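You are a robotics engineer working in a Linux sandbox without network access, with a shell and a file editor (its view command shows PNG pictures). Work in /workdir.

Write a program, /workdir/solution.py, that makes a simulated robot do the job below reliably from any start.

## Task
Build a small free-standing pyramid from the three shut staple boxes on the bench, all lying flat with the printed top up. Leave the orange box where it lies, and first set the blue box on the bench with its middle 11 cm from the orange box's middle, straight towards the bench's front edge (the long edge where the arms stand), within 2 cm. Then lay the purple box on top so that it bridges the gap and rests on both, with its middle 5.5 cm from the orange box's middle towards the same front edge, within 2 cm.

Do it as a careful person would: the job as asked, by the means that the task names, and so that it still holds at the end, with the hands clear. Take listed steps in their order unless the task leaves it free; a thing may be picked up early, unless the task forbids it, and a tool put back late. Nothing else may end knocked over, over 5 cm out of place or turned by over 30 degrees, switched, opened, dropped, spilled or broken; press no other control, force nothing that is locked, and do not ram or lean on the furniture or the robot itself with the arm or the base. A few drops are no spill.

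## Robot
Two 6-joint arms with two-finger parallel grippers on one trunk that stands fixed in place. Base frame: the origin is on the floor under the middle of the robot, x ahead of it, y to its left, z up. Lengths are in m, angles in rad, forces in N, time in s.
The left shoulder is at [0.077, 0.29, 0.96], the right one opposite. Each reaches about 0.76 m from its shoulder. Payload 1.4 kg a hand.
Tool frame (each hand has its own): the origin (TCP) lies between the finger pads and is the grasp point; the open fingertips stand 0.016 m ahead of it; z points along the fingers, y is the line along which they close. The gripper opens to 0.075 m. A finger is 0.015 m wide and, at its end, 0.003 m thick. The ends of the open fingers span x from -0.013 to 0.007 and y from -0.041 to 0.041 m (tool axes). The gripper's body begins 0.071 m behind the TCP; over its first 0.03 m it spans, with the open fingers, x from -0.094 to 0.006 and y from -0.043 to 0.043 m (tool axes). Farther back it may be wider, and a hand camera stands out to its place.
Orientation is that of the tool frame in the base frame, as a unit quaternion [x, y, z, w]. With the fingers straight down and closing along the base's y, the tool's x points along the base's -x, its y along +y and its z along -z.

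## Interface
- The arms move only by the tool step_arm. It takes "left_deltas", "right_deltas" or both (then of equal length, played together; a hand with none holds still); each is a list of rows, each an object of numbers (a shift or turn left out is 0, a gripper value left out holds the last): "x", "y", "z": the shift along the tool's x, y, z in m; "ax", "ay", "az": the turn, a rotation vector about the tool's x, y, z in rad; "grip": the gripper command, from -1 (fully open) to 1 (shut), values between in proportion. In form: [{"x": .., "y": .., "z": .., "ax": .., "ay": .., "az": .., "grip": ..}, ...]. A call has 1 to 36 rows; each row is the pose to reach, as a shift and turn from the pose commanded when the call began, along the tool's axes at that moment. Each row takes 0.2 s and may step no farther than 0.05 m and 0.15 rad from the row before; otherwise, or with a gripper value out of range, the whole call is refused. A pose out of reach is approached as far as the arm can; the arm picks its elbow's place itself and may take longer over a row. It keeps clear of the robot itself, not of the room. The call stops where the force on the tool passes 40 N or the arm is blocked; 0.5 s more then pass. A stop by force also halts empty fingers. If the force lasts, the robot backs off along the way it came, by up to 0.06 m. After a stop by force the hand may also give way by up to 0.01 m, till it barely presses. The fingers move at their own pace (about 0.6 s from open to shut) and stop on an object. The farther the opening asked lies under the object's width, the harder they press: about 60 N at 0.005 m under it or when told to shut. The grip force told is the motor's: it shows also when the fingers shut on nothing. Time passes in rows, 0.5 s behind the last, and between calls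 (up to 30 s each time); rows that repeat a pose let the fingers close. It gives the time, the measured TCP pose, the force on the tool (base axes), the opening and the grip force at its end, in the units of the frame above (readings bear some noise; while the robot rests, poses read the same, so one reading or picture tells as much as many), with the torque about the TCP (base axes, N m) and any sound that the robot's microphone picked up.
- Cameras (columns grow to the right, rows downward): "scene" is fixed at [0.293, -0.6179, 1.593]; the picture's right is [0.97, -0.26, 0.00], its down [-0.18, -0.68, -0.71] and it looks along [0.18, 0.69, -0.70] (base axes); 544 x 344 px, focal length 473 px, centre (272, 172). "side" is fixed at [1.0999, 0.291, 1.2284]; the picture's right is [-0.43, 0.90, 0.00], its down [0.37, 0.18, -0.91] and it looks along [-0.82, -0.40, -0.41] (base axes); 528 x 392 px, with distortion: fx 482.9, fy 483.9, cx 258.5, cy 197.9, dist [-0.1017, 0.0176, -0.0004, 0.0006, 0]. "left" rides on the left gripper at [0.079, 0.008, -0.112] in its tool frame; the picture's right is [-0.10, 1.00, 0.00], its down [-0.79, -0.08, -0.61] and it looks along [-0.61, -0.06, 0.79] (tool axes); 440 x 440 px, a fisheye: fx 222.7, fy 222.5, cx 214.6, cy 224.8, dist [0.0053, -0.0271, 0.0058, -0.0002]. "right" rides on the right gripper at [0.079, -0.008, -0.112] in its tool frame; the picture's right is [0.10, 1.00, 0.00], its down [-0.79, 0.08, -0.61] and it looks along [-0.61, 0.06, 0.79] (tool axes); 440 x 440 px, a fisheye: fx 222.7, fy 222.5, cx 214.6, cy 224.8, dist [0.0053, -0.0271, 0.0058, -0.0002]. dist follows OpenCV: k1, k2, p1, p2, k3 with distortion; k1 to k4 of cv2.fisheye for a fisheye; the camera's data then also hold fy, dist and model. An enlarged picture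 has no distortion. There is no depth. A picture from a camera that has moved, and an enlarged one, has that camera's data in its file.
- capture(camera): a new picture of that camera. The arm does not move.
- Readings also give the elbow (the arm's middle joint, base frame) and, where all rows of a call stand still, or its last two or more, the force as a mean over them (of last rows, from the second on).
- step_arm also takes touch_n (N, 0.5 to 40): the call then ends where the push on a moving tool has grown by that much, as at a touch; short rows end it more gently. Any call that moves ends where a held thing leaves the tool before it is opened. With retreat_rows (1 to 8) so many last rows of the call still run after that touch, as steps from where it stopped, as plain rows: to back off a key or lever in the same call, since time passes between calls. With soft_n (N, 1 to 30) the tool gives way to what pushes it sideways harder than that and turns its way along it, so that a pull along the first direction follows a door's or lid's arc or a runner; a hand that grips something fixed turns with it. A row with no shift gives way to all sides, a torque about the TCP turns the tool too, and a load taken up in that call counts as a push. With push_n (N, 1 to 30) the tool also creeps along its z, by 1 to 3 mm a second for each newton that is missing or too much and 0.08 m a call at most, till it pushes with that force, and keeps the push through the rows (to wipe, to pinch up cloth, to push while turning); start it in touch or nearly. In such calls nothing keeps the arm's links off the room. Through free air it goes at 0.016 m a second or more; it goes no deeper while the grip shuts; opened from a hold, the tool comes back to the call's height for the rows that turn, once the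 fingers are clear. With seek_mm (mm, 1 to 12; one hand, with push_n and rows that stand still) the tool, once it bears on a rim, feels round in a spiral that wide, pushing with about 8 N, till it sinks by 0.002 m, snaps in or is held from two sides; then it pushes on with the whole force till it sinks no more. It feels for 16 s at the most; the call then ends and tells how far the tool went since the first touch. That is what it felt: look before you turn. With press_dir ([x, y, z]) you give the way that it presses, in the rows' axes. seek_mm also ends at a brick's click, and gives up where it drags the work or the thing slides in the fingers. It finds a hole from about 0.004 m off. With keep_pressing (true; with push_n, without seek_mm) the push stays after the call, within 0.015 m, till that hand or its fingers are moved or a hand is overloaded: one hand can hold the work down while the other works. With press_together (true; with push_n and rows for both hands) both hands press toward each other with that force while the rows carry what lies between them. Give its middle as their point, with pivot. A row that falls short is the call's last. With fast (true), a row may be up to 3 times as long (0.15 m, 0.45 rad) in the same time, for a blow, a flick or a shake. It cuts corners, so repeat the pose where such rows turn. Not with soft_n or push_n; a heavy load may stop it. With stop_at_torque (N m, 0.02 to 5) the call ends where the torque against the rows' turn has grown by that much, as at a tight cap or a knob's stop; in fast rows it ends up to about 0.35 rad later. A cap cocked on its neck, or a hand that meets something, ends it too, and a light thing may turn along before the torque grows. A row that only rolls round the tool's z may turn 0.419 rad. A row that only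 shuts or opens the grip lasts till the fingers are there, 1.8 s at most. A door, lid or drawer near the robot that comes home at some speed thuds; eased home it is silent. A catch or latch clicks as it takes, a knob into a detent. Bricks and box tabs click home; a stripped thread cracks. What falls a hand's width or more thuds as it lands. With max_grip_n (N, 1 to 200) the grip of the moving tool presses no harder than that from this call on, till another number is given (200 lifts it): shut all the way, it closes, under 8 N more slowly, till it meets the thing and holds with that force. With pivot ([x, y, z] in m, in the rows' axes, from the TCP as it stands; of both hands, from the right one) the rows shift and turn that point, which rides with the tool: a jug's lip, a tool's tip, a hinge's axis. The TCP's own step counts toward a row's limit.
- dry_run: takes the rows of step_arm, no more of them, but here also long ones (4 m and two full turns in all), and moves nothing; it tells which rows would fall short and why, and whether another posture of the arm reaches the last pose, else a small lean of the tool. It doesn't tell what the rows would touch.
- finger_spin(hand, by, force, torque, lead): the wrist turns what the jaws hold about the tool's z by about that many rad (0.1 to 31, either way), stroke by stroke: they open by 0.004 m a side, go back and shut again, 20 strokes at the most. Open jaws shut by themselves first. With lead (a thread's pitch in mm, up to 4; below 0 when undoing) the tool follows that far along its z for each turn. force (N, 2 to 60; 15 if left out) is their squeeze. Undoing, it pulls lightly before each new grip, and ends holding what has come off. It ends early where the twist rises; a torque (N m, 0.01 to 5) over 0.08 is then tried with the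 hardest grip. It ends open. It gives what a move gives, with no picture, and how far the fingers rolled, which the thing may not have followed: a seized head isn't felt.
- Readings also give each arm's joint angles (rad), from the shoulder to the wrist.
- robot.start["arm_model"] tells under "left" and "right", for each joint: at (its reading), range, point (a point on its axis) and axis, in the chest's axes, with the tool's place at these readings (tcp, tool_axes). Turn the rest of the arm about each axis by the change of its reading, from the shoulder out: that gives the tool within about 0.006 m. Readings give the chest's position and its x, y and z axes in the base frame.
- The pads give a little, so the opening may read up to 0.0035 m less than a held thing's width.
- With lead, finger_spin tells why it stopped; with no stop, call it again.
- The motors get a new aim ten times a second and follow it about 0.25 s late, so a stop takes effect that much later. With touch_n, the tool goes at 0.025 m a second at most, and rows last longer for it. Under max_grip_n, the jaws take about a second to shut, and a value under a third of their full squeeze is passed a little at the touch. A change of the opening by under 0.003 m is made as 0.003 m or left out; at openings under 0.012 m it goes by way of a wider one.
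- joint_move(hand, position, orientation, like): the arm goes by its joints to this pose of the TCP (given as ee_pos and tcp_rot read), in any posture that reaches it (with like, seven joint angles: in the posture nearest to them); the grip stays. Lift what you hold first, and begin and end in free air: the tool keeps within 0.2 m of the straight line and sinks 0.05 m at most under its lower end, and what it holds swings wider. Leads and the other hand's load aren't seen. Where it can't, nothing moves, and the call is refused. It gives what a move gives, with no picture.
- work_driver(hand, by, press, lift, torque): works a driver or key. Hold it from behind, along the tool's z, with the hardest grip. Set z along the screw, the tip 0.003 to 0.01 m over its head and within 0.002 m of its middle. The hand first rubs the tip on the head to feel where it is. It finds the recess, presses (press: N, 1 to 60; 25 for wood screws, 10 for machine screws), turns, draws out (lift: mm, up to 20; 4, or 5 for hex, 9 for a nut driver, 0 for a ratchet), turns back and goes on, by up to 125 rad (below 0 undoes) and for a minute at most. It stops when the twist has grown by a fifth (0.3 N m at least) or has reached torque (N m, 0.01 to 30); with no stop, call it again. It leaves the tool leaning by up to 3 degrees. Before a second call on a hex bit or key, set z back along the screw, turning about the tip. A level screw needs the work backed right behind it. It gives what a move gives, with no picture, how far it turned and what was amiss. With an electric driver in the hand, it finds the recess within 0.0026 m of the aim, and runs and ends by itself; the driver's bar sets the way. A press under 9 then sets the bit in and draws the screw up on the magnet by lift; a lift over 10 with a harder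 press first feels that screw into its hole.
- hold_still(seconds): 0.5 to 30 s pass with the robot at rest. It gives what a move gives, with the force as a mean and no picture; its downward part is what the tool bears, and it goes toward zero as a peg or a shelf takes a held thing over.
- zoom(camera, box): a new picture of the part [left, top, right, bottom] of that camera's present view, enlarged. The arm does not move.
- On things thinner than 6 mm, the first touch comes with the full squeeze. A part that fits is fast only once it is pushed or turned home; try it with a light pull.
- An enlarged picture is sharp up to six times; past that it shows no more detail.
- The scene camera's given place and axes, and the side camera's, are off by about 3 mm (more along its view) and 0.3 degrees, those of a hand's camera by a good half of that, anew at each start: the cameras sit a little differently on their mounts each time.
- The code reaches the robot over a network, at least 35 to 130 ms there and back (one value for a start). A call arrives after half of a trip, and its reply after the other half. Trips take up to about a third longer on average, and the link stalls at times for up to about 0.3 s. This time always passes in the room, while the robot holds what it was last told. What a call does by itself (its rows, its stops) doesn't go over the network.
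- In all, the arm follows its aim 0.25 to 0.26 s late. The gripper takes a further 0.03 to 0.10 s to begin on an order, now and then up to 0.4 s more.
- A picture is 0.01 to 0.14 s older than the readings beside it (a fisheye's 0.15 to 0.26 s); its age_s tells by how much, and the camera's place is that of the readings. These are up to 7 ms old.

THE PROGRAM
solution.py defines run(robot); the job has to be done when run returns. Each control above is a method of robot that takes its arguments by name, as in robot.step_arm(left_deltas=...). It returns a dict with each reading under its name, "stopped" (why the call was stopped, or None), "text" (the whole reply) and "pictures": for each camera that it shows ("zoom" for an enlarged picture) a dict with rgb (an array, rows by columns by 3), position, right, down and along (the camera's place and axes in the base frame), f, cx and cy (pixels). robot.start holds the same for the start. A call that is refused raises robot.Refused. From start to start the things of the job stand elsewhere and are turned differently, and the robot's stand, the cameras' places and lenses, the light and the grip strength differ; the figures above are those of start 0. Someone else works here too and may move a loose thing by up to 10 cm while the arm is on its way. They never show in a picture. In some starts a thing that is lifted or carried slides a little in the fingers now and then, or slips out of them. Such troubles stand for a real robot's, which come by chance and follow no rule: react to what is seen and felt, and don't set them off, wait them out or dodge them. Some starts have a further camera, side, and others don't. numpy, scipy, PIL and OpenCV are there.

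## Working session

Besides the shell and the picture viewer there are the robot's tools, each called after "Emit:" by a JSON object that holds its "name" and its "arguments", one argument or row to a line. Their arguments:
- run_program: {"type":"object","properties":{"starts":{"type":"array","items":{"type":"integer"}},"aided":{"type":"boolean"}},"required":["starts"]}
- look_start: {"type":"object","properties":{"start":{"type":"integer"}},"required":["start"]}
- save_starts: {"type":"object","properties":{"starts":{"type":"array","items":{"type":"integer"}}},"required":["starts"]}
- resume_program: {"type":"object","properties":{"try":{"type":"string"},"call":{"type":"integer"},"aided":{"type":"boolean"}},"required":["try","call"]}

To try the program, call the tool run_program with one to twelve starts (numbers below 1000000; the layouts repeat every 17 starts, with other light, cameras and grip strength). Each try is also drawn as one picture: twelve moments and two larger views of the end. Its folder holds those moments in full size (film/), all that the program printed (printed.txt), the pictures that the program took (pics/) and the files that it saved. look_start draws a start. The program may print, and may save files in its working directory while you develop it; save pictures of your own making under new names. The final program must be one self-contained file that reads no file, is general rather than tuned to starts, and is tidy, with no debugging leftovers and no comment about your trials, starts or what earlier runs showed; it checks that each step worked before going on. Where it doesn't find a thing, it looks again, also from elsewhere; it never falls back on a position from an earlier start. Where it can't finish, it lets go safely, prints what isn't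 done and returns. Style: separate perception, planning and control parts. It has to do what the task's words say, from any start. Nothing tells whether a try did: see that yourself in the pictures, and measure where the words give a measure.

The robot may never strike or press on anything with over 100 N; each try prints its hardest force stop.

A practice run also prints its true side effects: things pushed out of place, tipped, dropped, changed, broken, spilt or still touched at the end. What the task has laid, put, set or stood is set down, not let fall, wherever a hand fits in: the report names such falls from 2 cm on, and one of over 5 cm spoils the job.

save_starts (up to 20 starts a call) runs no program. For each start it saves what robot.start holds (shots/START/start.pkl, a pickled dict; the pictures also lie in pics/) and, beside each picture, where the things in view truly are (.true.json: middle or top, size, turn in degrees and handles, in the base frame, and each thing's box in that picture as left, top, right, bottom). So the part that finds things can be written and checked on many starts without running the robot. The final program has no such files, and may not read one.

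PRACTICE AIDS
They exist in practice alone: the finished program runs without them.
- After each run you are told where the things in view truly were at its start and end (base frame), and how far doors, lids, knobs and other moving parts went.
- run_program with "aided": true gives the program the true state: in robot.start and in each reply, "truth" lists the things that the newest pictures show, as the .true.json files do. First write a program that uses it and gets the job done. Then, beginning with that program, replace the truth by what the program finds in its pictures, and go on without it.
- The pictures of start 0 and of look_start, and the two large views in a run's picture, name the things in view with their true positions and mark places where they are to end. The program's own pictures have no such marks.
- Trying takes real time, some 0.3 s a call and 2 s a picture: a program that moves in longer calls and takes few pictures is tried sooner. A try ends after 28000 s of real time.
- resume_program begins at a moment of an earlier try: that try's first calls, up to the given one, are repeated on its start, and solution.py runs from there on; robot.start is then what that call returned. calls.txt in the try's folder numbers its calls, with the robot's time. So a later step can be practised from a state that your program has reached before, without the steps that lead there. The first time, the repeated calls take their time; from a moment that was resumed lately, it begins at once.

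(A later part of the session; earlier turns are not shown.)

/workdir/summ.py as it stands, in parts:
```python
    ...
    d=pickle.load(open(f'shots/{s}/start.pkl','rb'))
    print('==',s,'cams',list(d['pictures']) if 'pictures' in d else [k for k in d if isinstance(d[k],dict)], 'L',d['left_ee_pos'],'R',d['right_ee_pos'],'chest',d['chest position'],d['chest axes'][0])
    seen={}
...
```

View /workdir/m1.png

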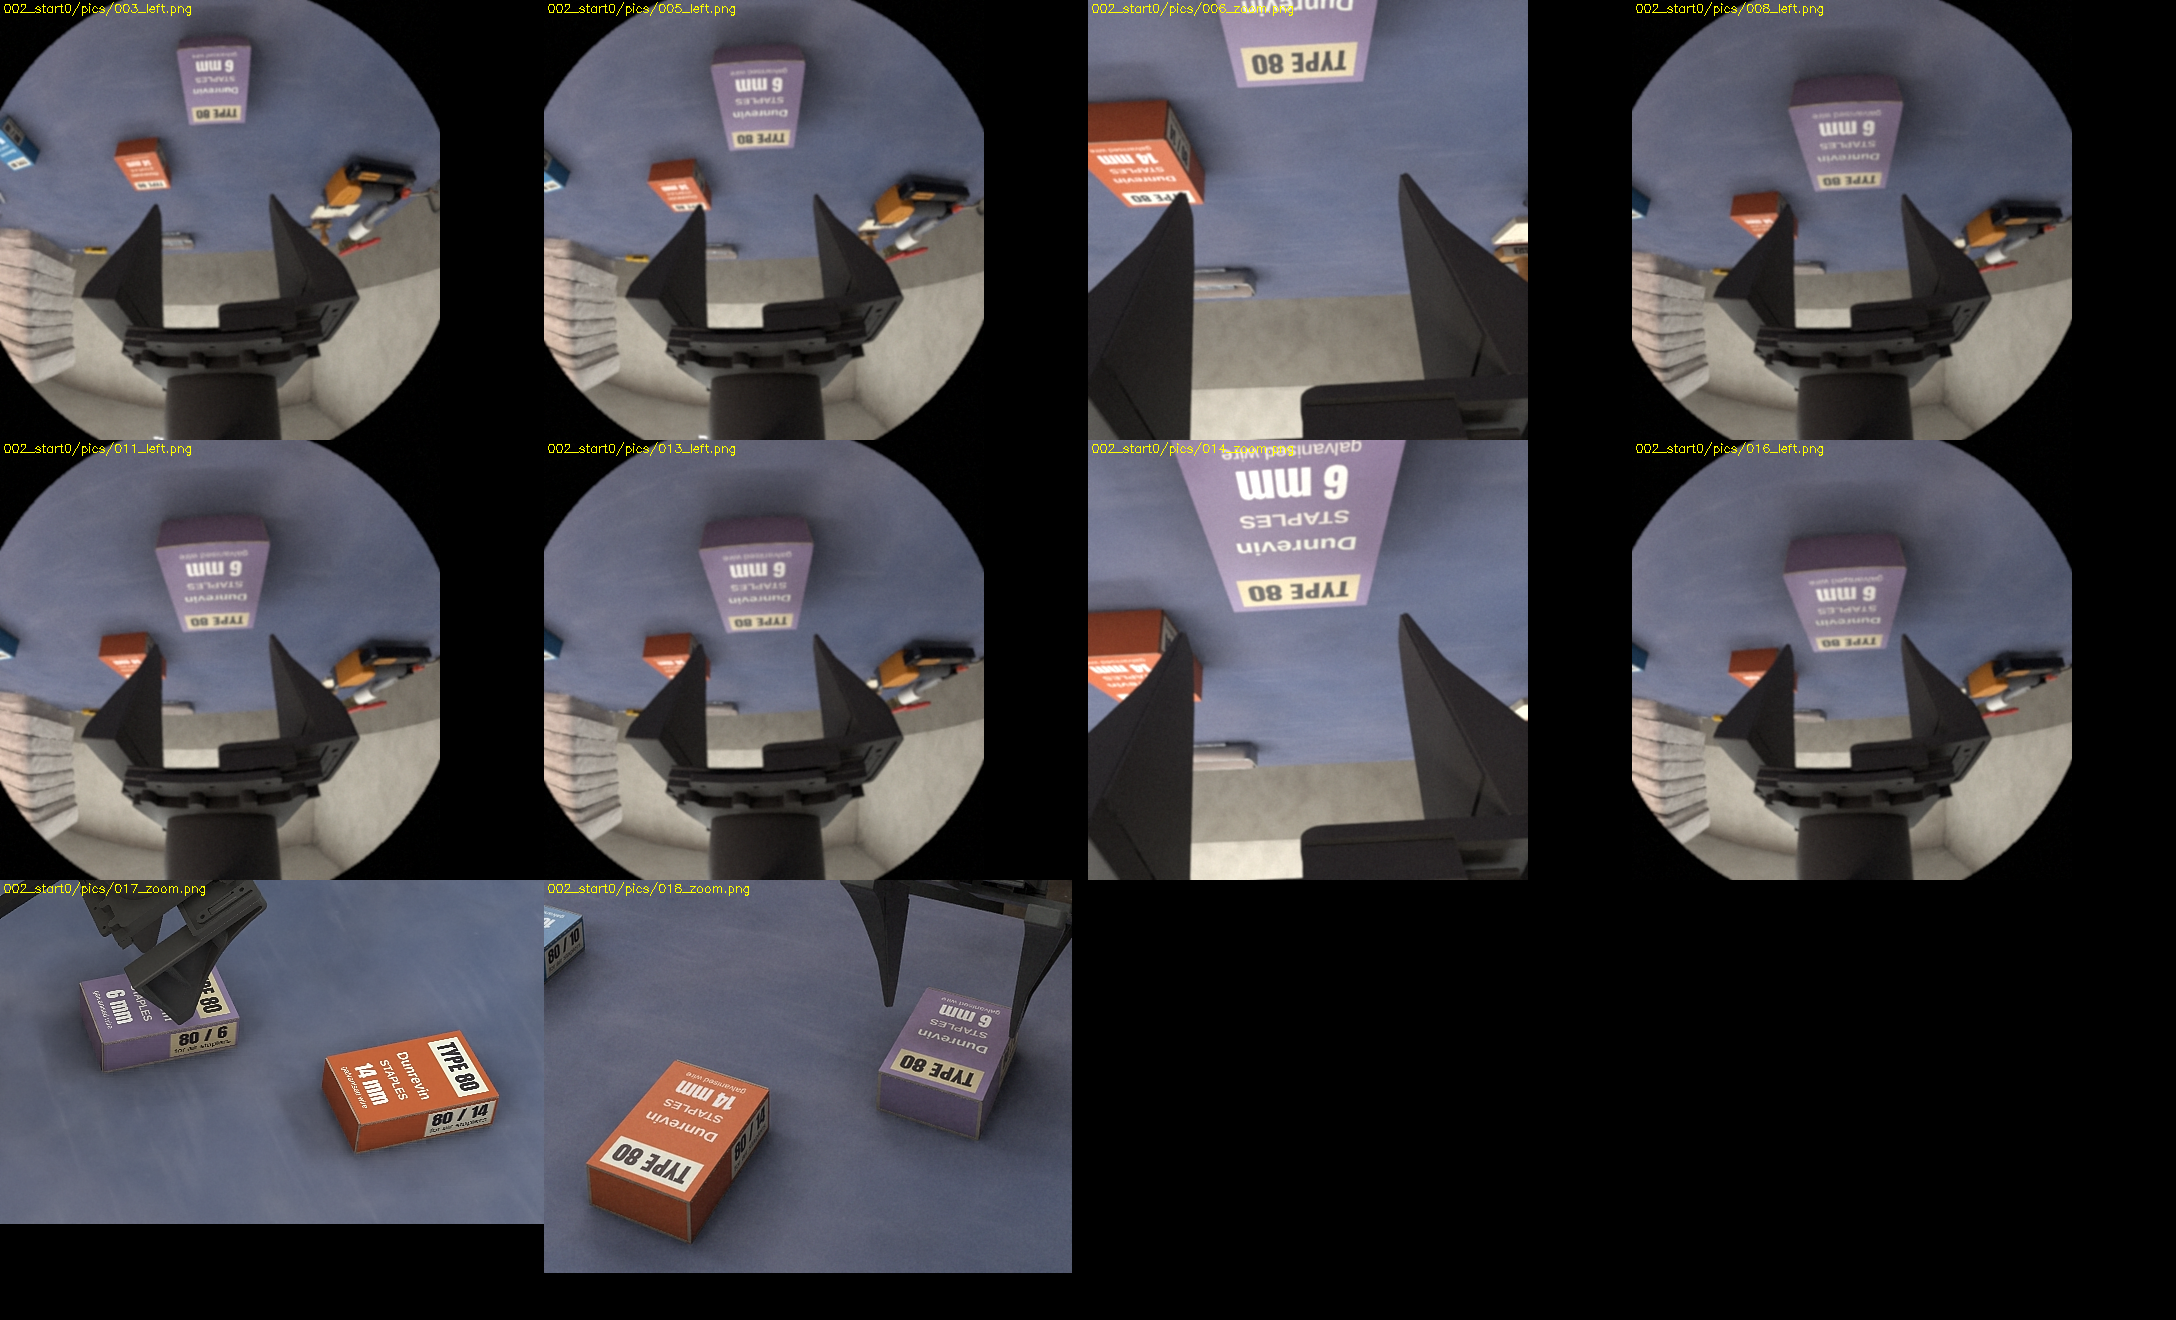

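Emit:
{"name": "save_starts", "arguments": {
  "starts": [20,21,22,23,24,25,26,27,28,29,30,31,32,33,34,35,36,37,38,39]
}}

```text
shots/20: start.pkl, pics/000_scene.true.json, pics/000_right.true.json, pics/000_left.true.json, pics/000_side.true.json
shots/21: start.pkl, pics/000_scene.true.json, pics/000_right.true.json, pics/000_left.true.json, pics/000_side.true.json
shots/22: start.pkl, pics/000_scene.true.json, pics/000_right.true.json, pics/000_left.true.json, pics/000_side.true.json
shots/23: start.pkl, pics/000_scene.true.json, pics/000_right.true.json, pics/000_left.true.json, pics/000_side.true.json
shots/24: start.pkl, pics/000_scene.true.json, pics/000_right.true.json, pics/000_left.true.json, pics/000_side.true.json
shots/25: start.pkl, pics/000_scene.true.json, pics/000_right.true.json, pics/000_left.true.json, pics/000_side.true.json
shots/26: start.pkl, pics/000_scene.true.json, pics/000_right.true.json, pics/000_left.true.json, pics/000_side.true.json
shots/27: start.pkl, pics/000_scene.true.json, pics/000_right.true.json, pics/000_left.true.json, pics/000_side.true.json
shots/28: start.pkl, pics/000_scene.true.json, pics/000_right.true.json, pics/000_left.true.json, pics/000_side.true.json
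shots/29: start.pkl, pics/000_scene.true.json, pics/000_right.true.json, pics/000_left.true.json, pics/000_side.true.json
shots/30: start.pkl, pics/000_scene.true.json, pics/000_right.true.json, pics/000_left.true.json, pics/000_side.true.json
shots/31: start.pkl, pics/000_scene.true.json, pics/000_right.true.json, pics/000_left.true.json, pics/000_side.true.json
shots/32: start.pkl, pics/000_scene.true.json, pics/000_right.true.json, pics/000_left.true.json, pics/000_side.true.json
shots/33: start.pkl, pics/000_scene.true.json, pics/000_right.true.json, pics/000_left.true.json, pics/000_side.true.json
shots/34: start.pkl, pics/000_scene.true.json, pics/000_right.true.json, pics/000_left.true.json, pics/000_side.true.json
shots/35: start.pkl, pics/000_scene.true.json, pics/000_right.true.json, pics/000_left.true.json, pics/000_side.true.json
shots/36: start.pkl, pics/000_scene.true.json, pics/000_right.true.json, pics/000_left.true.json, pics/000_side.true.json
shots/37: start.pkl, pics/000_scene.true.json, pics/000_right.true.json, pics/000_left.true.json, pics/000_side.true.json
shots/38: start.pkl, pics/000_scene.true.json, pics/000_right.true.json, pics/000_left.true.json, pics/000_side.true.json
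shots/39: start.pkl, pics/000_scene.true.json, pics/000_right.true.json, pics/000_left.true.json, pics/000_side.true.json
```

```bash
cd /workdir; cat > devutil.py <<'E'
import pickle,json,numpy as np,cv2
def truth(s):
    B=sorted([t['centre'] for t in json.load(open(f'/workdir/shots/{s%17}/pics/000_scene.true.json'))['things'] if t['name']=='stock staple box'],key=lambda c:c[1])
    return dict(zip(('blue','orange','purple'),map(np.array,B)))
def start(s): return pickle.load(open(f'/workdir/shots/{s}/start.pkl','rb'))
def proj(p,X):
    R=np.array([p['right'],p['down'],p['along']]); c=(X-p['position'])@R.T
    m=p.get('model'); d=p.get('dist')
    if m=='fisheye':
        r=np.hypot(c[...,0],c[...,1]); th=np.arctan2(r,c[...,2]); s=th*(1+d[0]*th**2+d[1]*th**4+d[2]*th**6+d[3]*th**8)/r
        x,y=c[...,0]*s,c[...,1]*s
    else:
        x,y=c[...,0]/c[...,2],c[...,1]/c[...,2]
        if m=='radial':
            r2=x*x+y*y;k=1+d[0]*r2+d[1]*r2**2; x,y=x*k,y*k
    return np.stack([p['f']*x+p['cx'],p.get('fy',p['f'])*y+p['cy']],-1)
E
cat > col.py <<'E'
from devutil import *
import matplotlib; matplotlib.use('Agg'); import matplotlib.pyplot as plt
fig,ax=plt.subplots(1,2,figsize=(14,7))
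for s in range(40):
    d=start(s);T=truth(s)
    print(s,list(d['pictures']),end='; ') if 'side' not in d['pictures'] else None
    for c in('scene','side'):
        if c not in d['pictures']: continue
        p=d['pictures'][c]; im=p['rgb'].astype(float)
        def samp(X):
            u=np.round(proj(p,X)).astype(int); ok=(u[:,0]>=0)&(u[:,1]>=0)&(u[:,0]<im.shape[1])&(u[:,1]<im.shape[0]); u=u[ok]
            return im[u[:,1],u[:,0]]
        rng=np.random.default_rng(0)
        def ch(v): l=np.log(v+4); return np.stack([l[...,0]-l[...,1],l[...,2]-l[...,1]],-1)
        b=samp(np.c_[rng.uniform(.35,.7,2000),rng.uniform(-.4,.4,2000),np.full(2000,.78)]); bm=np.median(ch(b),0)
        ax[0].plot(*bm,'k.')
        ax[1].plot(*(ch(b)[:40]-bm).T,'k,')
        for n,cen in T.items():
            v=samp(cen+np.c_[rng.uniform(-.045,.02,300),rng.uniform(-.028,.028,300),np.full(300,.015)])
            if len(v)<50: continue
            v=v[v.sum(1)<np.median(v.sum(1))]
            m=np.median(ch(v),0); ax[0].plot(*m,'.',color=n); ax[1].plot(*(m-bm),'.',color=n)
for a in ax:a.grid();a.set_xlabel('r-g');a.set_ylabel('b-g')
plt.savefig('m1.png',dpi=70)
E
python3 col.py
```

```text
Traceback (most recent call last):
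  File "/workdir/col.py", line 2, in <module>
    import matplotlib; matplotlib.use('Agg'); import matplotlib.pyplot as plt
    ^^^^^^^^^^^^^^^^^
ModuleNotFoundError: No module named 'matplotlib'
```

```bash
cd /workdir; cat > col.py <<'E'
from devutil import *
D={k:[] for k in('bench','blue','orange','purple','spread')}
for s in range(40):
    d=start(s);T=truth(s)
    print(s,list(d['pictures']),end='; ') if 'side' not in d['pictures'] else None
    for c in('scene','side'):
        if c not in d['pictures']: continue
        p=d['pictures'][c]; im=cv2.GaussianBlur(p['rgb'].astype(float),(0,0),0.8)
        def samp(X):
            u=np.round(proj(p,X)).astype(int); ok=(u[:,0]>=0)&(u[:,1]>=0)&(u[:,0]<im.shape[1])&(u[:,1]<im.shape[0]); u=u[ok]
            return im[u[:,1],u[:,0]]
        rng=np.random.default_rng(0)
        def ch(v): l=np.log(v+4); return np.stack([l[...,0]-l[...,1],l[...,2]-l[...,1],l.mean(-1)],-1)
        b=samp(np.c_[rng.uniform(.35,.7,2000),rng.uniform(-.4,.4,2000),np.full(2000,.78)]); bm=np.median(ch(b),0)
        D['bench'].append(bm); D['spread'].append(np.percentile(np.abs(ch(b)-bm),80,axis=0))
        for n,cen in T.items():
            v=samp(cen+np.c_[rng.uniform(-.045,.02,300),rng.uniform(-.028,.028,300),np.full(300,.015)])
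            if len(v)<50: continue
            v=v[v.sum(1)<np.median(v.sum(1))]
            D[n].append(np.median(ch(v),0)-bm)
np.set_printoptions(precision=2,suppress=True)
for k,v in D.items(): print(k,len(v));print(np.percentile(v,[0,5,50,95,100],axis=0).T)
E
python3 col.py
cat > tex.py <<'E'
from devutil import *
L=pickle.load(open('runs/002_start0/probe.pkl','rb'))
p=[r for t,r in L if t=='zs'][1]['pictures']['zoom']
cv2.imwrite('m1.png',cv2.resize(p['rgb'][70:380,30:500,::-1],None,fx=2.5,fy=2.5,interpolation=cv2.INTER_CUBIC))
E
python3 tex.py
```

```text
bench 80
[[-0.19 -0.1  -0.04  0.01  0.03]
 [ 0.13  0.14  0.19  0.26  0.32]
 [ 4.58  4.82  5.    5.17  5.29]]
blue 80
[[-0.58 -0.55 -0.34 -0.14 -0.06]
 [-0.14 -0.07  0.03  0.09  0.1 ]
 [-0.07  0.01  0.13  0.32  0.47]]
orange 80
[[ 0.33  0.41  0.55  0.64  0.68]
 [-0.64 -0.62 -0.52 -0.42 -0.35]
 [-0.08 -0.06  0.01  0.14  0.26]]
purple 80
[[ 0.12  0.14  0.15  0.17  0.17]
 [-0.07 -0.03  0.01  0.04  0.04]
 [ 0.05  0.09  0.21  0.3   0.31]]
spread 80
[[0.02 0.02 0.03 0.04 0.06]
 [0.02 0.02 0.03 0.03 0.04]
 [0.05 0.06 0.09 0.15 0.25]]
```

View /workdir/m1.png

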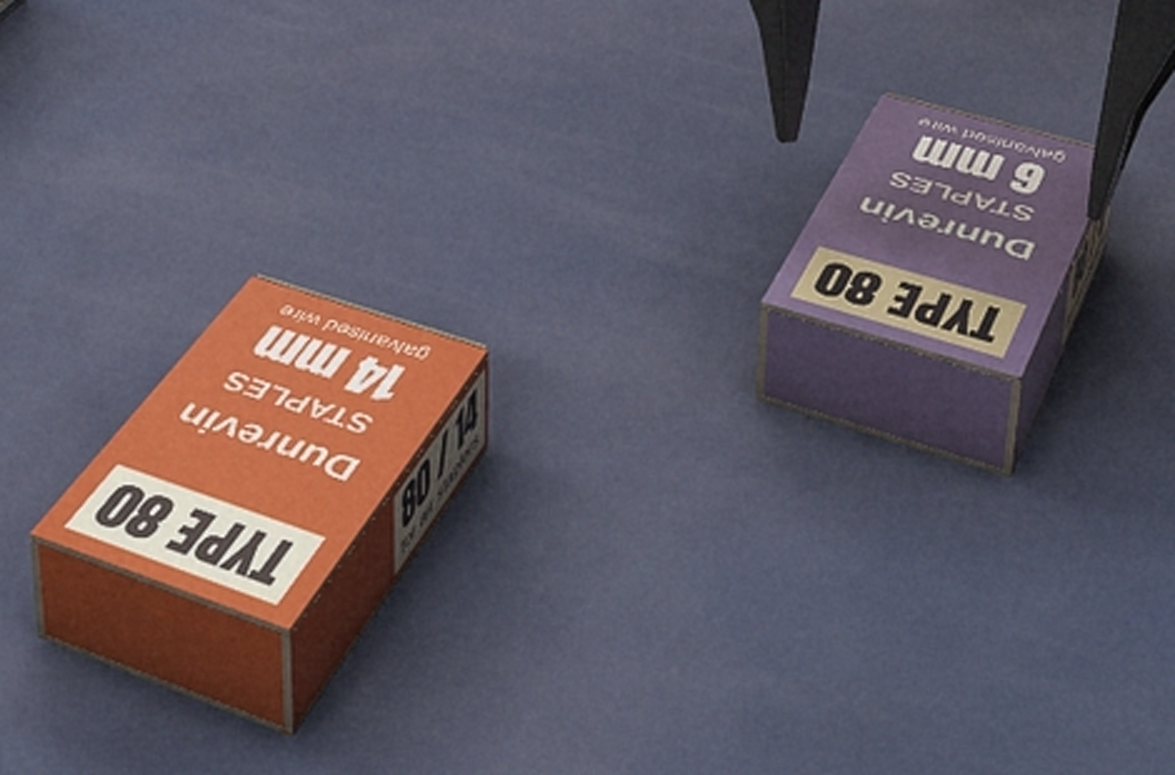

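```bash
cd /workdir; cat > tex2.py <<'E'
import cv2,numpy as np
im=cv2.imread('m1.png')
def rect(c,w,h):
    H=cv2.getPerspectiveTransform(np.float32(c),np.float32([[0,0],[w*8,0],[w*8,h*8],[0,h*8]])+16)
    o=cv2.warpPerspective(im,H,(w*8+32,h*8+32))
    for i in range(0,w+1,4): cv2.line(o,(16+i*8,0),(16+i*8,12 if i%20 else 20),(0,255,255),1)
    for i in range(0,h+1,4): cv2.line(o,(0,16+i*8),(12 if i%20 else 20,16+i*8),(0,255,255),1)
    return o
a=rect([(290,630),(31,533),(254,277),(490,349)],64,98)
b=rect([(1022,376),(760,304),(884,94),(1112,150)],64,98)
c=cv2.rotate(rect([(290,630),(490,349),(488,441),(293,735)],98,30),cv2.ROTATE_90_CLOCKWISE)
cv2.imwrite('m2.png',np.hstack([a,b,c]))
E
python3 tex2.py
```

```text
(no output)
```

View /workdir/m2.png

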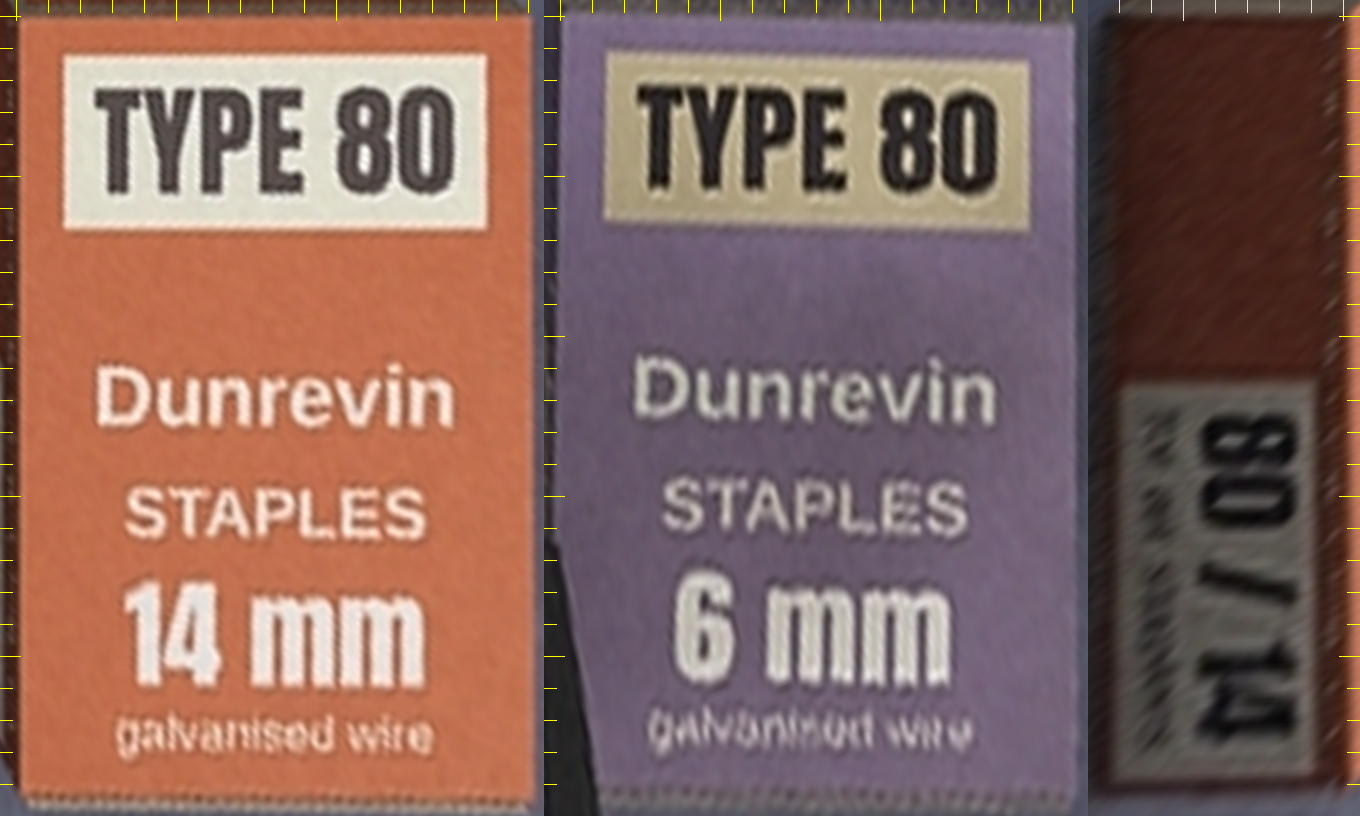

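```bash
mkdir -p /workdir/src; cd /workdir; cat > src/a_head.py <<'E'
"""Build a pyramid of three staple boxes: blue in front of orange, purple across both.

The file has four parts: perception (pictures to box poses), planning (which hand, which
grasp, which way), control (arm and gripper moves) and the job that ties them together.
Poses are 4 x 4 matrices in the base frame. A box's x runs along its length towards the
label and its z out of its printed top. Lengths are in m and angles in rad.
"""
from dataclasses import dataclass

import cv2
import numpy as np
from scipy.optimize import least_squares
from scipy.spatial.transform import Rotation

BOX = np.array([0.098, 0.064, 0.030])
HALF = BOX / 2
CORNERS = HALF * [(x, y, z) for x in (-1, 1) for y in (-1, 1) for z in (-1, 1)]
NAMES = ("orange", "blue", "purple")
HANDS = ("left", "right")
UP = np.array([0.0, 0.0, 1.0])
DEG = np.pi / 180


class Trouble(Exception):
    """A step did not work out; the job looks again and starts that step anew."""


# ======================================================================================
# Geometry
# ======================================================================================

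def rotation(vector):
    return cv2.Rodrigues(np.asarray(vector, float))[0]


def rotation_vector(matrix):
    return Rotation.from_matrix(matrix).as_rotvec()


def make_pose(position=(0, 0, 0), axes=np.eye(3)):
    pose = np.eye(4)
    pose[:3, :3], pose[:3, 3] = axes, position
    return pose


def flat_pose(position, yaw):
    return make_pose(position, rotation(yaw * UP))


def inverse(pose):
    return make_pose(-pose[:3, :3].T @ pose[:3, 3], pose[:3, :3].T)


def transform(pose, points):
    return points @ pose[:3, :3].T + pose[:3, 3]


def moved(pose, shift, turn=(0, 0, 0)):
    """The pose shifted, and turned about its own origin, both in base axes."""
    return make_pose(pose[:3, 3] + shift, rotation(turn) @ pose[:3, :3])


def difference(pose, origin):
    """The shift and turn, as six numbers, with which `moved` takes origin to pose."""
    return np.r_[pose[:3, 3] - origin[:3, 3], rotation_vector(pose[:3, :3] @ origin[:3, :3].T)]


def yaw_of(pose):
    return np.arctan2(pose[1, 0], pose[0, 0])


def tilt_of(pose):
    return np.arccos(np.clip(pose[2, 2], -1, 1))


def unit(vector):
    return vector / np.linalg.norm(vector, axis=-1, keepdims=True)

E
cat > src/b_perc.py <<'E'

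# ======================================================================================
# Perception: one picture
# ======================================================================================

def blur(image, sigma):
    return cv2.GaussianBlur(image, (0, 0), sigma).reshape(image.shape)


def hue_of(rgb):
    """Log ratios red to green and blue to green, which shading hardly changes."""
    log = np.log(np.maximum(rgb, 0) + 0.04)
    return log[..., 0] - log[..., 1], log[..., 2] - log[..., 1]


def colour_masks(rgb):
    """Sorts pixels, given as multiples of the bench's colour, by what they may show."""
    red, blue = hue_of(rgb)
    light = rgb.mean(-1)
    lit = light > 0.22
    return {
        "orange": lit & (red > 0.27) & (blue < -0.15) & (blue > -2.0 * red),
        "blue": lit & (red < -0.11) & (blue > -0.25),
        "purple": lit & (red > 0.08) & (red < 0.45) & (blue > -0.09),
        "bench": lit & (np.abs(red) < 0.07) & (np.abs(blue) < 0.10),
        "gripper": (light < 0.7) & (np.abs(red - 0.07) < 0.13) & (blue < -0.09) | (light < 0.15),
    }


class Picture:
    """A picture and its camera. Its colours are multiples of the bench's colour."""

    def __init__(self, camera, data, correction=np.eye(4)):
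        self.camera = camera
        axes = Rotation.from_matrix(np.array([data["right"], data["down"], data["along"]]).T)
        self.read_pose = make_pose(data["position"], axes.as_matrix())
        self.pose = self.read_pose @ correction
        self.position = self.pose[:3, 3]
        self.focal = np.array([data["f"], data.get("fy", data["f"])])
        self.centre = np.array([data["cx"], data["cy"]]) - 0.5
        self.model, self.dist = data.get("model"), data.get("dist")
        rgb = np.asarray(data["rgb"], np.float32)[..., :3] / 128
        self.size = np.array(rgb.shape[1::-1])
        self.rgb = rgb / self._bench_colour(blur(rgb, 1.5))

    @staticmethod
    def _bench_colour(rgb):
        """The commonest dull blue in the picture."""
        red, blue = hue_of(rgb)
        near = (np.abs(red + 0.06) < 0.2) & (blue > 0.09) & (blue < 0.5) & (rgb.mean(-1) > 0.3)
        if near.sum() < 100:
            return np.median(rgb, (0, 1)) + np.float32(0.01)
        for _ in range(3):
            off = np.hypot(red - np.median(red[near]), blue - np.median(blue[near]))
            near &= off <= max(0.05, np.median(off[near]))
        return np.median(rgb[near], 0)

    def project(self, points):
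        """Pixels of points in the base frame; those the lens cannot show land far outside."""
        x, y, z = np.moveaxis(transform(inverse(self.pose), points), -1, 0)
        r = np.hypot(x, y) + 1e-12
        angle = np.arctan2(r, z)
        if self.model == "fisheye":
            radius = angle * np.polyval([*self.dist[3::-1], 1], angle ** 2)
            shown = radius * self.focal[0] < 0.53 * self.size.min()
        else:
            radius = np.tan(np.minimum(angle, 1.4))
            shown = angle < 1.2
            if self.dist is not None:
                radius = radius * np.polyval([self.dist[4], self.dist[1], self.dist[0], 1], radius ** 2)
        pixels = np.stack([x, y], -1) * (radius / r)[..., None] * self.focal + self.centre
        return np.where((shown & (angle < 1.5))[..., None], pixels, -1e4)

    def shows(self, pixels):
        return ((pixels > 1) & (pixels < self.size - 2)).all(-1)

    def sample(self, points, smooth=0.0):
        """The colours at a grid of points, and which of the points are in the picture."""
        pixels = self.project(points).astype(np.float32)
        source = blur(self.rgb, smooth) if smooth > 0.3 else self.rgb
        rgb = cv2.remap(source, pixels, None, cv2.INTER_LINEAR, borderMode=cv2.BORDER_REPLICATE)
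        return rgb, self.shows(pixels)


class Patch:
    """The part of a picture round a box, as a small pinhole camera aimed at it would see it."""

    def __init__(self, picture, pose, size, margin):
        self.position = picture.position
        along = unit(pose[:3, 3] - self.position)
        right = unit(np.cross(picture.pose[:3, 1], along))
        self.axes = np.array([right, np.cross(along, right), along])
        corners = self._plane(transform(pose, CORNERS))
        span = np.ptp(corners, axis=0).max()
        self.focal = size / span
        self.origin = corners.min(0) - margin * span
        self.width, self.height = ((np.ptp(corners, axis=0) + 2 * margin * span) * self.focal).astype(int)
        self.scale = self.focal / picture.focal[0]
        self.rgb, self.valid = picture.sample(self.position + self.rays(1), 0.5 / self.scale)

    def _plane(self, points):
        local = (points - self.position) @ self.axes.T
        return local[..., :2] / np.maximum(local[..., 2:], 0.01)

    def project(self, points):
        return (self._plane(points) - self.origin) * self.focal

    def ray(self, pixels):
        plane = pixels / self.focal + self.origin
        return np.concatenate([plane, np.ones_like(plane[..., :1])], -1) @ self.axes

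    def rays(self, fineness):
        """A grid of directions, `fineness` of them to a pixel each way."""
        u, v = ((np.arange(n * fineness) + 0.5) / fineness - 0.5 for n in (self.width, self.height))
        return self.ray(np.stack(np.meshgrid(u, v), -1))

    def silhouette(self, pose):
        mask = np.zeros((self.height, self.width), np.uint8)
        pixels = np.clip(self.project(transform(pose, CORNERS)), -2000, 2000)
        cv2.fillConvexPoly(mask, cv2.convexHull(np.int32(pixels * 16)), 1, shift=4)
        return mask


class BoxModel:
    """What a box looks like: patches of paint on a cuboid, whose colours each fit adapts."""

    GROUND = {"orange": (2.1, 1.1, 0.6), "blue": (0.75, 1.3, 1.35), "purple": (1.4, 1.1, 1.15)}
    LABEL = {"orange": (2.2, 2.1, 1.5), "blue": (2.2, 2.1, 1.5), "purple": (2.0, 1.75, 1.1)}
    WHITE, BLACK, CARD = (2.2, 2.0, 1.5), (0.5, 0.45, 0.35), (1.2, 1.0, 0.7)
    SIDE_SHADE = 0.6
    (AIR, TOP, TOP_LABEL, TOP_TYPE, THIN_PRINT, BOLD_PRINT,
     SIDE, SIDE_LABEL, SIDE_TYPE, END, EDGE, PAINTS) = range(12)
    TEXELS_PER_MM = 4
    # Rectangles (paint, u from, u to, v from, v to) in mm from the middle of a face.
    TOP_PRINT = ((TOP_LABEL, 22.4, 44.3, -26.3, 26.3), (TOP_TYPE, 26.6, 40.0, -22.4, 22.4),
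                 (THIN_PRINT, -2.3, 4.0, -22.3, 22.3), (THIN_PRINT, -16.4, -10.0, -18.7, 18.7),
                 (BOLD_PRINT, -34.7, -23.0, -18.0, 18.0), (THIN_PRINT, -42.3, -39.3, -19.7, 19.7),
                 (EDGE, -49, -48, -32, 32))
    SIDE_PRINT = ((SIDE_LABEL, -3.5, 46.5, -13.0, 11.5), (SIDE_TYPE, 0.5, 42.5, -3.0, 9.0))
    END_PRINT = ((END, -30.8, 30.8, -13.8, 13.8),)

    def __init__(self):
        side = self._face(self.SIDE, self.SIDE_PRINT)
        end = self._face(self.EDGE, self.END_PRINT)
        self.faces = np.array([end, end, side, side[::-1], self._face(self.END, ()),
                               self._face(self.TOP, self.TOP_PRINT)])

    def _face(self, ground, rectangles):
        face = np.full((100 * self.TEXELS_PER_MM,) * 2, ground, np.uint8)
        for paint, *limits in rectangles:
            u0, u1, v0, v1 = np.round((np.array(limits) + 50) * self.TEXELS_PER_MM).astype(int)
            face[u0:u1, v0:v1] = paint
        return face

    def palette(self, name):
        ground, label, white, black = map(np.array, (self.GROUND[name], self.LABEL[name], self.WHITE, self.BLACK))
        typed = 0.4 * label + 0.6 * black
        shaded = [self.SIDE_SHADE * colour for colour in (ground, label, typed, ground)]
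        return np.array([np.zeros(3), ground, label, typed, 0.55 * ground + 0.45 * white,
                         0.35 * ground + 0.65 * white, *shaded, self.CARD], np.float32)

    def render(self, pose, position, rays):
        """The paint that each ray meets, and the point of the box at or next to which it passes."""
        origin = transform(inverse(pose), position).astype(np.float32)
        half = HALF.astype(np.float32)
        rays = np.moveaxis(rays @ pose[:3, :3] + 1e-9, -1, 0).astype(np.float32, order="C")
        middle, depth = -origin[:, None, None] / rays, np.abs(half[:, None, None] / rays)
        enter, leave = middle - depth, (middle + depth).min(0)
        near = enter.max(0)
        hit = near < leave
        x, y, z = (np.clip(o + r * np.where(hit, near, (near + leave) / 2), -h, h)
                   for o, r, h in zip(origin, rays, half))
        on_end, on_flat = enter[0] == near, enter[2] == near
        facing = np.arange(3) * 2 + (origin > 0)
        face = np.where(on_flat, facing[2], np.where(on_end, facing[0], facing[1]))
        u, v = (((c * 1000 + 50) * self.TEXELS_PER_MM).astype(int)
                for c in (np.where(on_end, y, x), np.where(on_flat, y, z)))
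        return self.faces[face, u, v] * hit, np.stack([x, y, z], -1)


MODEL = BoxModel()


@dataclass
class Sighting:
    """A box as one picture shows it."""
    name: str
    picture: Picture
    pose: np.ndarray
    information: np.ndarray     # inverse covariance of the pose's shift and turn
    match: float                # how well picture and model agree, up to 1
    seen: float                 # the share of the box that is not hidden

    @property
    def good(self):
        return self.match > 0.7 and self.seen > 0.3


class BoxFitter:
    """Moves the rendered box, from blurred to sharp, till it agrees with a patch."""

    # Brightness and two colour differences; the latter count more, as shadows spare them.
    CHANNELS = np.float32([[0.33, 0.33, 0.33], [1, -1, 0], [0, -0.7, 0.7]])

    def __init__(self, picture, name, guess, spread, hiders):
        self.picture, self.name, self.guess = picture, name, guess
        self.prior = np.diag(1 / np.square(spread))
        self.patch = Patch(picture, guess, size=84, margin=0.22)
        self.rays = self.patch.rays(2)
        self.observed = self.patch.rgb @ self.CHANNELS.T
        self.palette = MODEL.palette(name) @ self.CHANNELS.T
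        gripper = colour_masks(blur(self.patch.rgb, 1.0))["gripper"].astype(np.uint8)
        hidden = cv2.morphologyEx(gripper, cv2.MORPH_OPEN, np.ones((5, 5), np.uint8))
        for pose in hiders:
            hidden |= self.patch.silhouette(pose)
        reach = 2 * int(1.5 + self.patch.scale) + 1
        self.free = (self.patch.valid & (cv2.dilate(hidden, np.ones((reach, reach))) == 0)).astype(np.float32)

    def _smooth(self, image, weight, sigma):
        weight = weight[..., None]
        return blur(image * weight, sigma) / (blur(weight, sigma) + 1e-6)

    def _compare(self, pose, sigma):
        """The model's picture, the observed one, the model's gradients and the box's cover."""
        paint, points = MODEL.render(pose, self.patch.position, self.rays)
        shares = cv2.resize(np.eye(MODEL.PAINTS, dtype=np.float32)[paint], self.free.shape[::-1],
                            interpolation=cv2.INTER_AREA)
        lens = blur(shares, np.hypot(0.9 * self.patch.scale, 0.5))
        shares = self._smooth(lens, self.free, sigma)
        observed = self._smooth(self.observed, self.free, sigma)
        air = shares[..., :1]
        behind = self._smooth(self.observed, self.free * (lens[..., 0] > 0.97), 2 + sigma)
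        box_only = observed - air * behind
        inside = self.free * (1 - air[..., 0])

        design, target = shares[inside > 0.5][:, 1:], box_only[inside > 0.5]
        nominal = self.palette[1:]
        ridge = 3.0 * np.eye(len(nominal), dtype=np.float32)
        palette = np.linalg.solve(design.T @ design + ridge, design.T @ target + ridge @ nominal)
        painted = shares[..., 1:] @ palette
        gain = (self._smooth(box_only[..., :1] + 0.05, inside, 9) + 1e-3) / (
            self._smooth(painted[..., :1] + 0.05, inside, 9) + 1e-3)
        gradients = [gain * np.gradient(painted, axis=a) + behind * np.gradient(air, axis=a) for a in (1, 0)]
        return gain * painted + air * behind, observed, gradients, 1 - air[..., 0], points[::2, ::2]

    def _step(self, pose, sigma):
        """One robust Gauss-Newton step."""
        model, observed, (du, dv), cover, points = self._compare(pose, sigma)
        use = (self.free > 0) & (cover > 0.03)
        if use.sum() < 150:
            return Sighting(self.name, self.picture, pose, self.prior, 0.0, 0.0)
        residual = observed - model
        error = blur(np.square(residual).sum(-1), 1.0)[use]
        du, dv, residual = du[use], dv[use], residual[use]
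        steep = (du ** 2 + dv ** 2).sum(-1)
        noise = np.median(error[steep >= np.median(steep)]) + 1e-4
        weight = 1 / (1 + error / (4 * noise))

        lever = points[use] @ pose[:3, :3].T
        local = (lever + pose[:3, 3] - self.patch.position) @ self.patch.axes.T
        flow = []
        for k in (0, 1):
            along = (self.patch.axes[k] - local[:, k:k + 1] / local[:, 2:] * self.patch.axes[2])
            along *= self.patch.focal / local[:, 2:]
            flow.append(np.c_[along, np.cross(lever, along)])
        jacobian = -(du[..., None] * flow[0][:, None] + dv[..., None] * flow[1][:, None]).reshape(-1, 6)
        correlated = 4 * np.pi * (sigma ** 2 + self.patch.scale ** 2)
        weighted = jacobian.T * np.repeat(weight, 3) / (noise * correlated)
        information = weighted @ jacobian + self.prior
        step = np.linalg.solve(information, weighted @ residual.ravel() + self.prior @ difference(self.guess, pose))

        detail = [(image - self._smooth(image, self.free, 2 * sigma + 2))[use].ravel() for image in (model, observed)]
        match = detail[0] @ detail[1] / (np.linalg.norm(detail[0]) * np.linalg.norm(detail[1]) + 1e-9)
        seen = (cover * self.free).sum() / max(self.patch.silhouette(pose).sum(), 1)
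        return Sighting(self.name, self.picture, moved(pose, step[:3], step[3:]), information, match, seen)

    def run(self, pose, sigmas):
        for sigma in sigmas:
            for _ in range(8):
                sighting = self._step(pose, sigma)
                before, after = (self.patch.project(transform(p, CORNERS)) for p in (pose, sighting.pose))
                pose = sighting.pose
                if np.abs(after - before).max() < 0.08 * sigma:
                    break
        return sighting


def slide_onto_colour(picture, name, poses):
    """Of poses that share a middle, the one whose outline, shifted, best covers the box's colour."""
    patch = Patch(picture, poses[0], size=40, margin=0.8)
    masks = colour_masks(blur(patch.rgb, 0.7))
    votes = (masks[name].astype(np.float32) - 0.7 * masks["bench"]) * patch.valid
    best = (0, None, None)
    for pose in poses:
        outline = patch.silhouette(pose)
        left, top, width, height = cv2.boundingRect(outline)
        if width == 0:
            continue
        scores = cv2.matchTemplate(votes, np.float32(outline[top:top + height, left:left + width]), cv2.TM_CCORR)
        rows, columns = np.indices(scores.shape)
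        _, score, _, (column, row) = cv2.minMaxLoc(scores - 0.5 * np.hypot(columns - left, rows - top))
        if score > best[0]:
            best = (score, pose, unit(patch.ray(patch.project(pose[:3, 3]) + (column - left, row - top))))
    return best[1:]


def track_box(picture, name, guess, spread, hiders=()):
    """Fits a box that is thought to lie near the guess."""
    _, ray = slide_onto_colour(picture, name, [guess])
    if ray is None:
        return None
    start = make_pose(picture.position + ray * np.linalg.norm(guess[:3, 3] - picture.position), guess[:3, :3])
    sighting = BoxFitter(picture, name, start, spread, hiders).run(start, (3.0, 1.8, 1.1))
    return sighting if sighting.good else None


def top_view(picture, height, cell):
    """The level plane at that height within the arms' reach: its points, colours and visibility."""
    x, y = np.meshgrid(np.arange(0.1, 1.0, cell), np.arange(-0.8, 0.8, cell))
    points = np.stack([x, y, np.full_like(x, height)], -1)
    return (points, *picture.sample(points, 1.0))


def search_box(picture, name, bench_z, spread, hiders=()):
    """Looks all over the bench for a box."""
    cell, height = 0.004, bench_z + HALF[2]
    points, rgb, valid = top_view(picture, height, cell)
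    masks = colour_masks(rgb)
    mask = cv2.morphologyEx(np.uint8(masks[name] & valid), cv2.MORPH_OPEN, np.ones((2, 2), np.uint8))
    mask = cv2.morphologyEx(mask, cv2.MORPH_CLOSE, np.ones((5, 5), np.uint8))
    count, labels, stats, _ = cv2.connectedComponentsWithStats(mask)
    sizes = stats[:, cv2.CC_STAT_AREA] * cell ** 2 / (BOX[0] * BOX[1])
    blobs = sorted((k for k in range(1, count) if 0.15 < sizes[k] < 6), key=lambda k: -min(sizes[k], 1 / sizes[k]))
    for blob in blobs[:3]:
        middle = points[labels == blob].mean(0)
        pose, ray = slide_onto_colour(picture, name, [flat_pose(middle, yaw * DEG) for yaw in range(0, 180, 12)])
        if pose is None or ray[2] > -0.05:
            continue
        middle = picture.position + ray * (height - picture.position[2]) / ray[2]
        tries = []
        for turn in (0, np.pi):
            start = flat_pose(middle, yaw_of(pose) + turn)
            fitter = BoxFitter(picture, name, start, spread, hiders)
            tries.append((fitter.run(start, (3.0, 1.8)), fitter))
        rough, fitter = max(tries, key=lambda pair: pair[0].match)
        sighting = fitter.run(rough.pose, (1.1,))
        if sighting.good:
            return sighting
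    return None

E
cat > t_perc.py <<'E'
import sys,time
exec(open('src/a_head.py').read()+open('src/b_perc.py').read())
from devutil import truth,start
np.set_printoptions(precision=1,suppress=True,linewidth=200)
def job(s):
    d=start(s);T=truth(s);out=[]
    for c,data in d['pictures'].items():
        p=Picture(c,data)
        sp=[.03,.03,.01,2*DEG,2*DEG,.3] if c in('scene','side') else [.03,.03,.03,5*DEG,5*DEG,.3]
        for n in NAMES:
            t=time.time(); r=search_box(p,n,0.78,np.array(sp)); t=time.time()-t
            vis=p.shows(p.project(T[n]+CORNERS)).mean()
            if r is None: out.append((s,c,n,vis,None,0,0,t))
            else: out.append((s,c,n,vis,difference(r.pose,make_pose(T[n]))*np.r_[[1000]*3,[1/DEG]*3],r.match,r.seen,t))
    return out
if __name__=='__main__':
    from multiprocessing import Pool
    cv2.setNumThreads(1)
    R=sum(Pool(2).map(job,range(int(sys.argv[1]),int(sys.argv[2]))),[])
    import pickle;pickle.dump(R,open('R.pkl','wb'))
    if len(sys.argv)>3:
        for r in R: print(*r[:3],'%.1f'%r[3],r[4],'m %.2f seen %.2f t %.2f'%r[5:])
    for c in('scene','side','left','right'):
        rr=[r for r in R if r[1]==c and r[3]>0.45]; e=np.array([r[4] for r in rr if r[4] is not None])
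        print(c,len(e),'/',len(rr),'med',np.median(e,0),'p90',np.percentile(abs(e),90,0),'max',abs(e).max(0),'match',np.percentile([r[5] for r in rr if r[5]],[0,10,50])*100,'t %.2f'%np.mean([r[7] for r in rr]))
        if c in('scene','side'): print('  missed',[(r[0],r[2],r[3]) for r in rr if r[4] is None])
E
OMP_NUM_THREADS=1 OPENBLAS_NUM_THREADS=1 python3 t_perc.py 0 4 v
```

```text
multiprocessing.pool.RemoteTraceback: 
"""
Traceback (most recent call last):
  File "/workdir/t_perc.py", line 11, in job
    t=time.time(); r=search_box(p,n,0.78,np.array(sp)); t=time.time()-t
                     ~~~~~~~~~~^^^^^^^^^^^^^^^^^^^^^^^
  File "<string>", line 414, in search_box
  File "<string>", line 377, in slide_onto_colour
cv2.error: OpenCV(4.12.0) /io/opencv/modules/imgproc/src/templmatch.cpp:1168: error: (-215:Assertion failed) (depth == CV_8U || depth == CV_32F) && type == _templ.type() && _img.dims() <= 2 in function 'matchTemplate'

"""

The above exception was the direct cause of the following exception:

Traceback (most recent call last):
  File "/workdir/t_perc.py", line 19, in <module>
    R=sum(Pool(2).map(job,range(int(sys.argv[1]),int(sys.argv[2]))),[])
          ~~~~~~~~~~~^^^^^^^^^^^^^^^^^^^^^^^^^^^^^^^^^^^^^^^^^^^^^^
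cv2.error: OpenCV(4.12.0) /io/opencv/modules/imgproc/src/templmatch.cpp:1168: error: (-215:Assertion failed) (depth == CV_8U || depth == CV_32F) && type == _templ.type() && _img.dims() <= 2 in function 'matchTemplate'
```

```bash
cd /workdir; sed -i 's/votes = (masks\[name\].astype(np.float32) - 0.7 \* masks\["bench"\]) \* patch.valid/votes = np.float32((masks[name] - 0.7 * masks["bench"]) * patch.valid)/' src/b_perc.py; export OMP_NUM_THREADS=1 OPENBLAS_NUM_THREADS=1; time python3 t_perc.py 0 3 v
```

```text
0 scene orange 1.0 [-0.5  0.7  2.2  0.2 -0.2  0.1] m 0.85 seen 0.97 t 0.44
0 scene blue 1.0 [-0.1  0.4  1.9  0.3 -0.3  0.2] m 0.88 seen 0.97 t 0.17
0 scene purple 1.0 [-0.9 -1.7  3.4  0.7 -0.5 -0.1] m 0.80 seen 0.97 t 0.16
0 right orange 1.0 [-14.3  14.1   4.1   1.2  -1.    2.7] m 0.90 seen 0.97 t 0.64
0 right blue 1.0 None m 0.00 seen 0.00 t 0.31
0 right purple 1.0 [-27.7  -8.8  10.4   0.7  -0.2   2.5] m 0.92 seen 0.94 t 0.26
0 left orange 1.0 [-14.1 -15.1 -10.8  -0.5   1.7  -2.8] m 0.92 seen 0.97 t 0.22
0 left blue 1.0 [-28.6  -0.7   0.5   0.3   2.2  -2.4] m 0.93 seen 0.59 t 0.28
0 left purple 1.0 [-9.7 -9.3 -3.5 -0.2  1.7 -2.8] m 0.91 seen 0.97 t 0.17
0 side orange 0.9 [-0.7 -0.3  0.2  0.   0.7 -0.4] m 0.95 seen 0.91 t 0.15
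0 side blue 1.0 [ 0.3  1.7  0.8  0.   0.3 -0.4] m 0.95 seen 0.87 t 0.15
0 side purple 1.0 [ 3.   0.3  2.8 -0.   0.6 -0.2] m 0.89 seen 0.97 t 0.25
1 scene orange 1.0 [2.6 8.3 0.9 0.9 1.  0.5] m 0.90 seen 0.97 t 0.16
1 scene blue 1.0 [ 4.2  6.4  2.3  0.6  0.5 -0. ] m 0.91 seen 0.97 t 0.18
1 scene purple 1.0 [7.5 3.3 5.5 0.7 0.5 0.1] m 0.84 seen 0.97 t 0.17
1 right orange 1.0 [ 21.7 -23.1 -12.1  -1.1   0.   -1.2] m 0.86 seen 0.96 t 0.17
1 right blue 1.0 [ 10.7 -18.8  -4.4  -1.2   0.4  -1.8] m 0.89 seen 0.93 t 0.20
1 right purple 0.1 None m 0.00 seen 0.00 t 0.01
1 left orange 1.0 [  1.   -3.3 -10.7  -0.5  -0.7   0.4] m 0.80 seen 0.69 t 0.25
1 left blue 1.0 [-7.4  2.9  1.2 -0.3  1.   0.1] m 0.94 seen 0.83 t 0.26
1 left purple 1.0 [-8.3 -1.9  2.8  0.5  0.9 -0.2] m 0.86 seen 0.95 t 0.20
1 side orange 0.9 [ 0.1  0.9 -0.4 -0.3  1.1 -0.3] m 0.93 seen 0.97 t 0.59
1 side blue 1.0 [ 5.2  3.8  3.4 -0.2  0.6 -0.3] m 0.94 seen 0.94 t 0.17
1 side purple 1.0 [ 4.9  1.4  2.1 -0.   0.8 -0.3] m 0.87 seen 0.97 t 0.22
2 scene orange 0.5 [ 3.4 -1.9  4.9  0.5  0.3 -0.2] m 0.92 seen 0.86 t 0.19
2 scene blue 1.0 [ 2.4  0.1  2.9 -0.7  0.3 -0.2] m 0.90 seen 0.97 t 0.14
2 scene purple 1.0 [ 3.2 -1.8  1.8  0.3  0.5 -0.2] m 0.86 seen 0.97 t 0.16
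2 right orange 1.0 [  26.8  392.3    3.1   13.3    2.6 -169.3] m 0.72 seen 0.80 t 0.50
2 right blue 1.0 [-2.1 -8.  16.8 -0.9 -2.8  0.5] m 0.91 seen 0.97 t 0.29
2 right purple 1.0 [-10.3 -17.1   9.7  -0.6  -2.3   1.1] m 0.94 seen 0.90 t 0.24
2 left orange 1.0 [-23.6 -10.5 -28.6   2.1   3.4  -4.9] m 0.94 seen 0.97 t 0.24
2 left blue 1.0 [-57.6   3.9 -36.6   1.8   4.   -4.9] m 0.93 seen 0.91 t 0.40
2 left purple 1.0 [-14.7  -1.2 -14.7   2.    3.   -5.3] m 0.91 seen 0.97 t 0.24
2 side orange 1.0 [-2.2  3.8  1.2 -0.1  0.  -0.2] m 0.93 seen 0.79 t 0.16
2 side blue 1.0 [-2.4  3.5 -1.2 -0.7  0.1 -0.1] m 0.93 seen 0.79 t 0.14
2 side purple 1.0 [ 0.1  8.6  5.4  0.3 -0.   0.2] m 0.92 seen 0.76 t 0.15
scene 9 / 9 med [ 2.6  0.4  2.3  0.5  0.3 -0. ] p90 [4.9 6.8 5.  0.8 0.6 0.3] max [7.5 8.3 5.5 0.9 1.  0.5] match [79.7 83.  88.4] t 0.20
  missed []
side 9 / 9 med [ 0.1  1.7  1.2 -0.   0.6 -0.3] p90 [4.9 4.8 3.8 0.4 0.9 0.4] max [5.2 8.6 5.4 0.7 1.1 0.4] match [87.1 88.3 92.9] t 0.22
  missed []
left 9 / 9 med [-14.1  -1.9 -10.7   0.3   1.7  -2.8] p90 [34.4 11.4 30.2  2.   3.6  5. ] max [57.6 15.1 36.6  2.1  4.   5.3] match [80.2 84.7 92.2] t 0.25
right 7 / 8 med [-2.1 -8.8  4.1 -0.6 -0.2  0.5] p90 [ 27.1 170.8  14.    6.    2.7  69.3] max [ 27.7 392.3  16.8  13.3   2.8 169.3] match [72.4 80.5 89.5] t 0.33
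real	0m6.170s
user	0m8.862s
sys	0m0.491s
```

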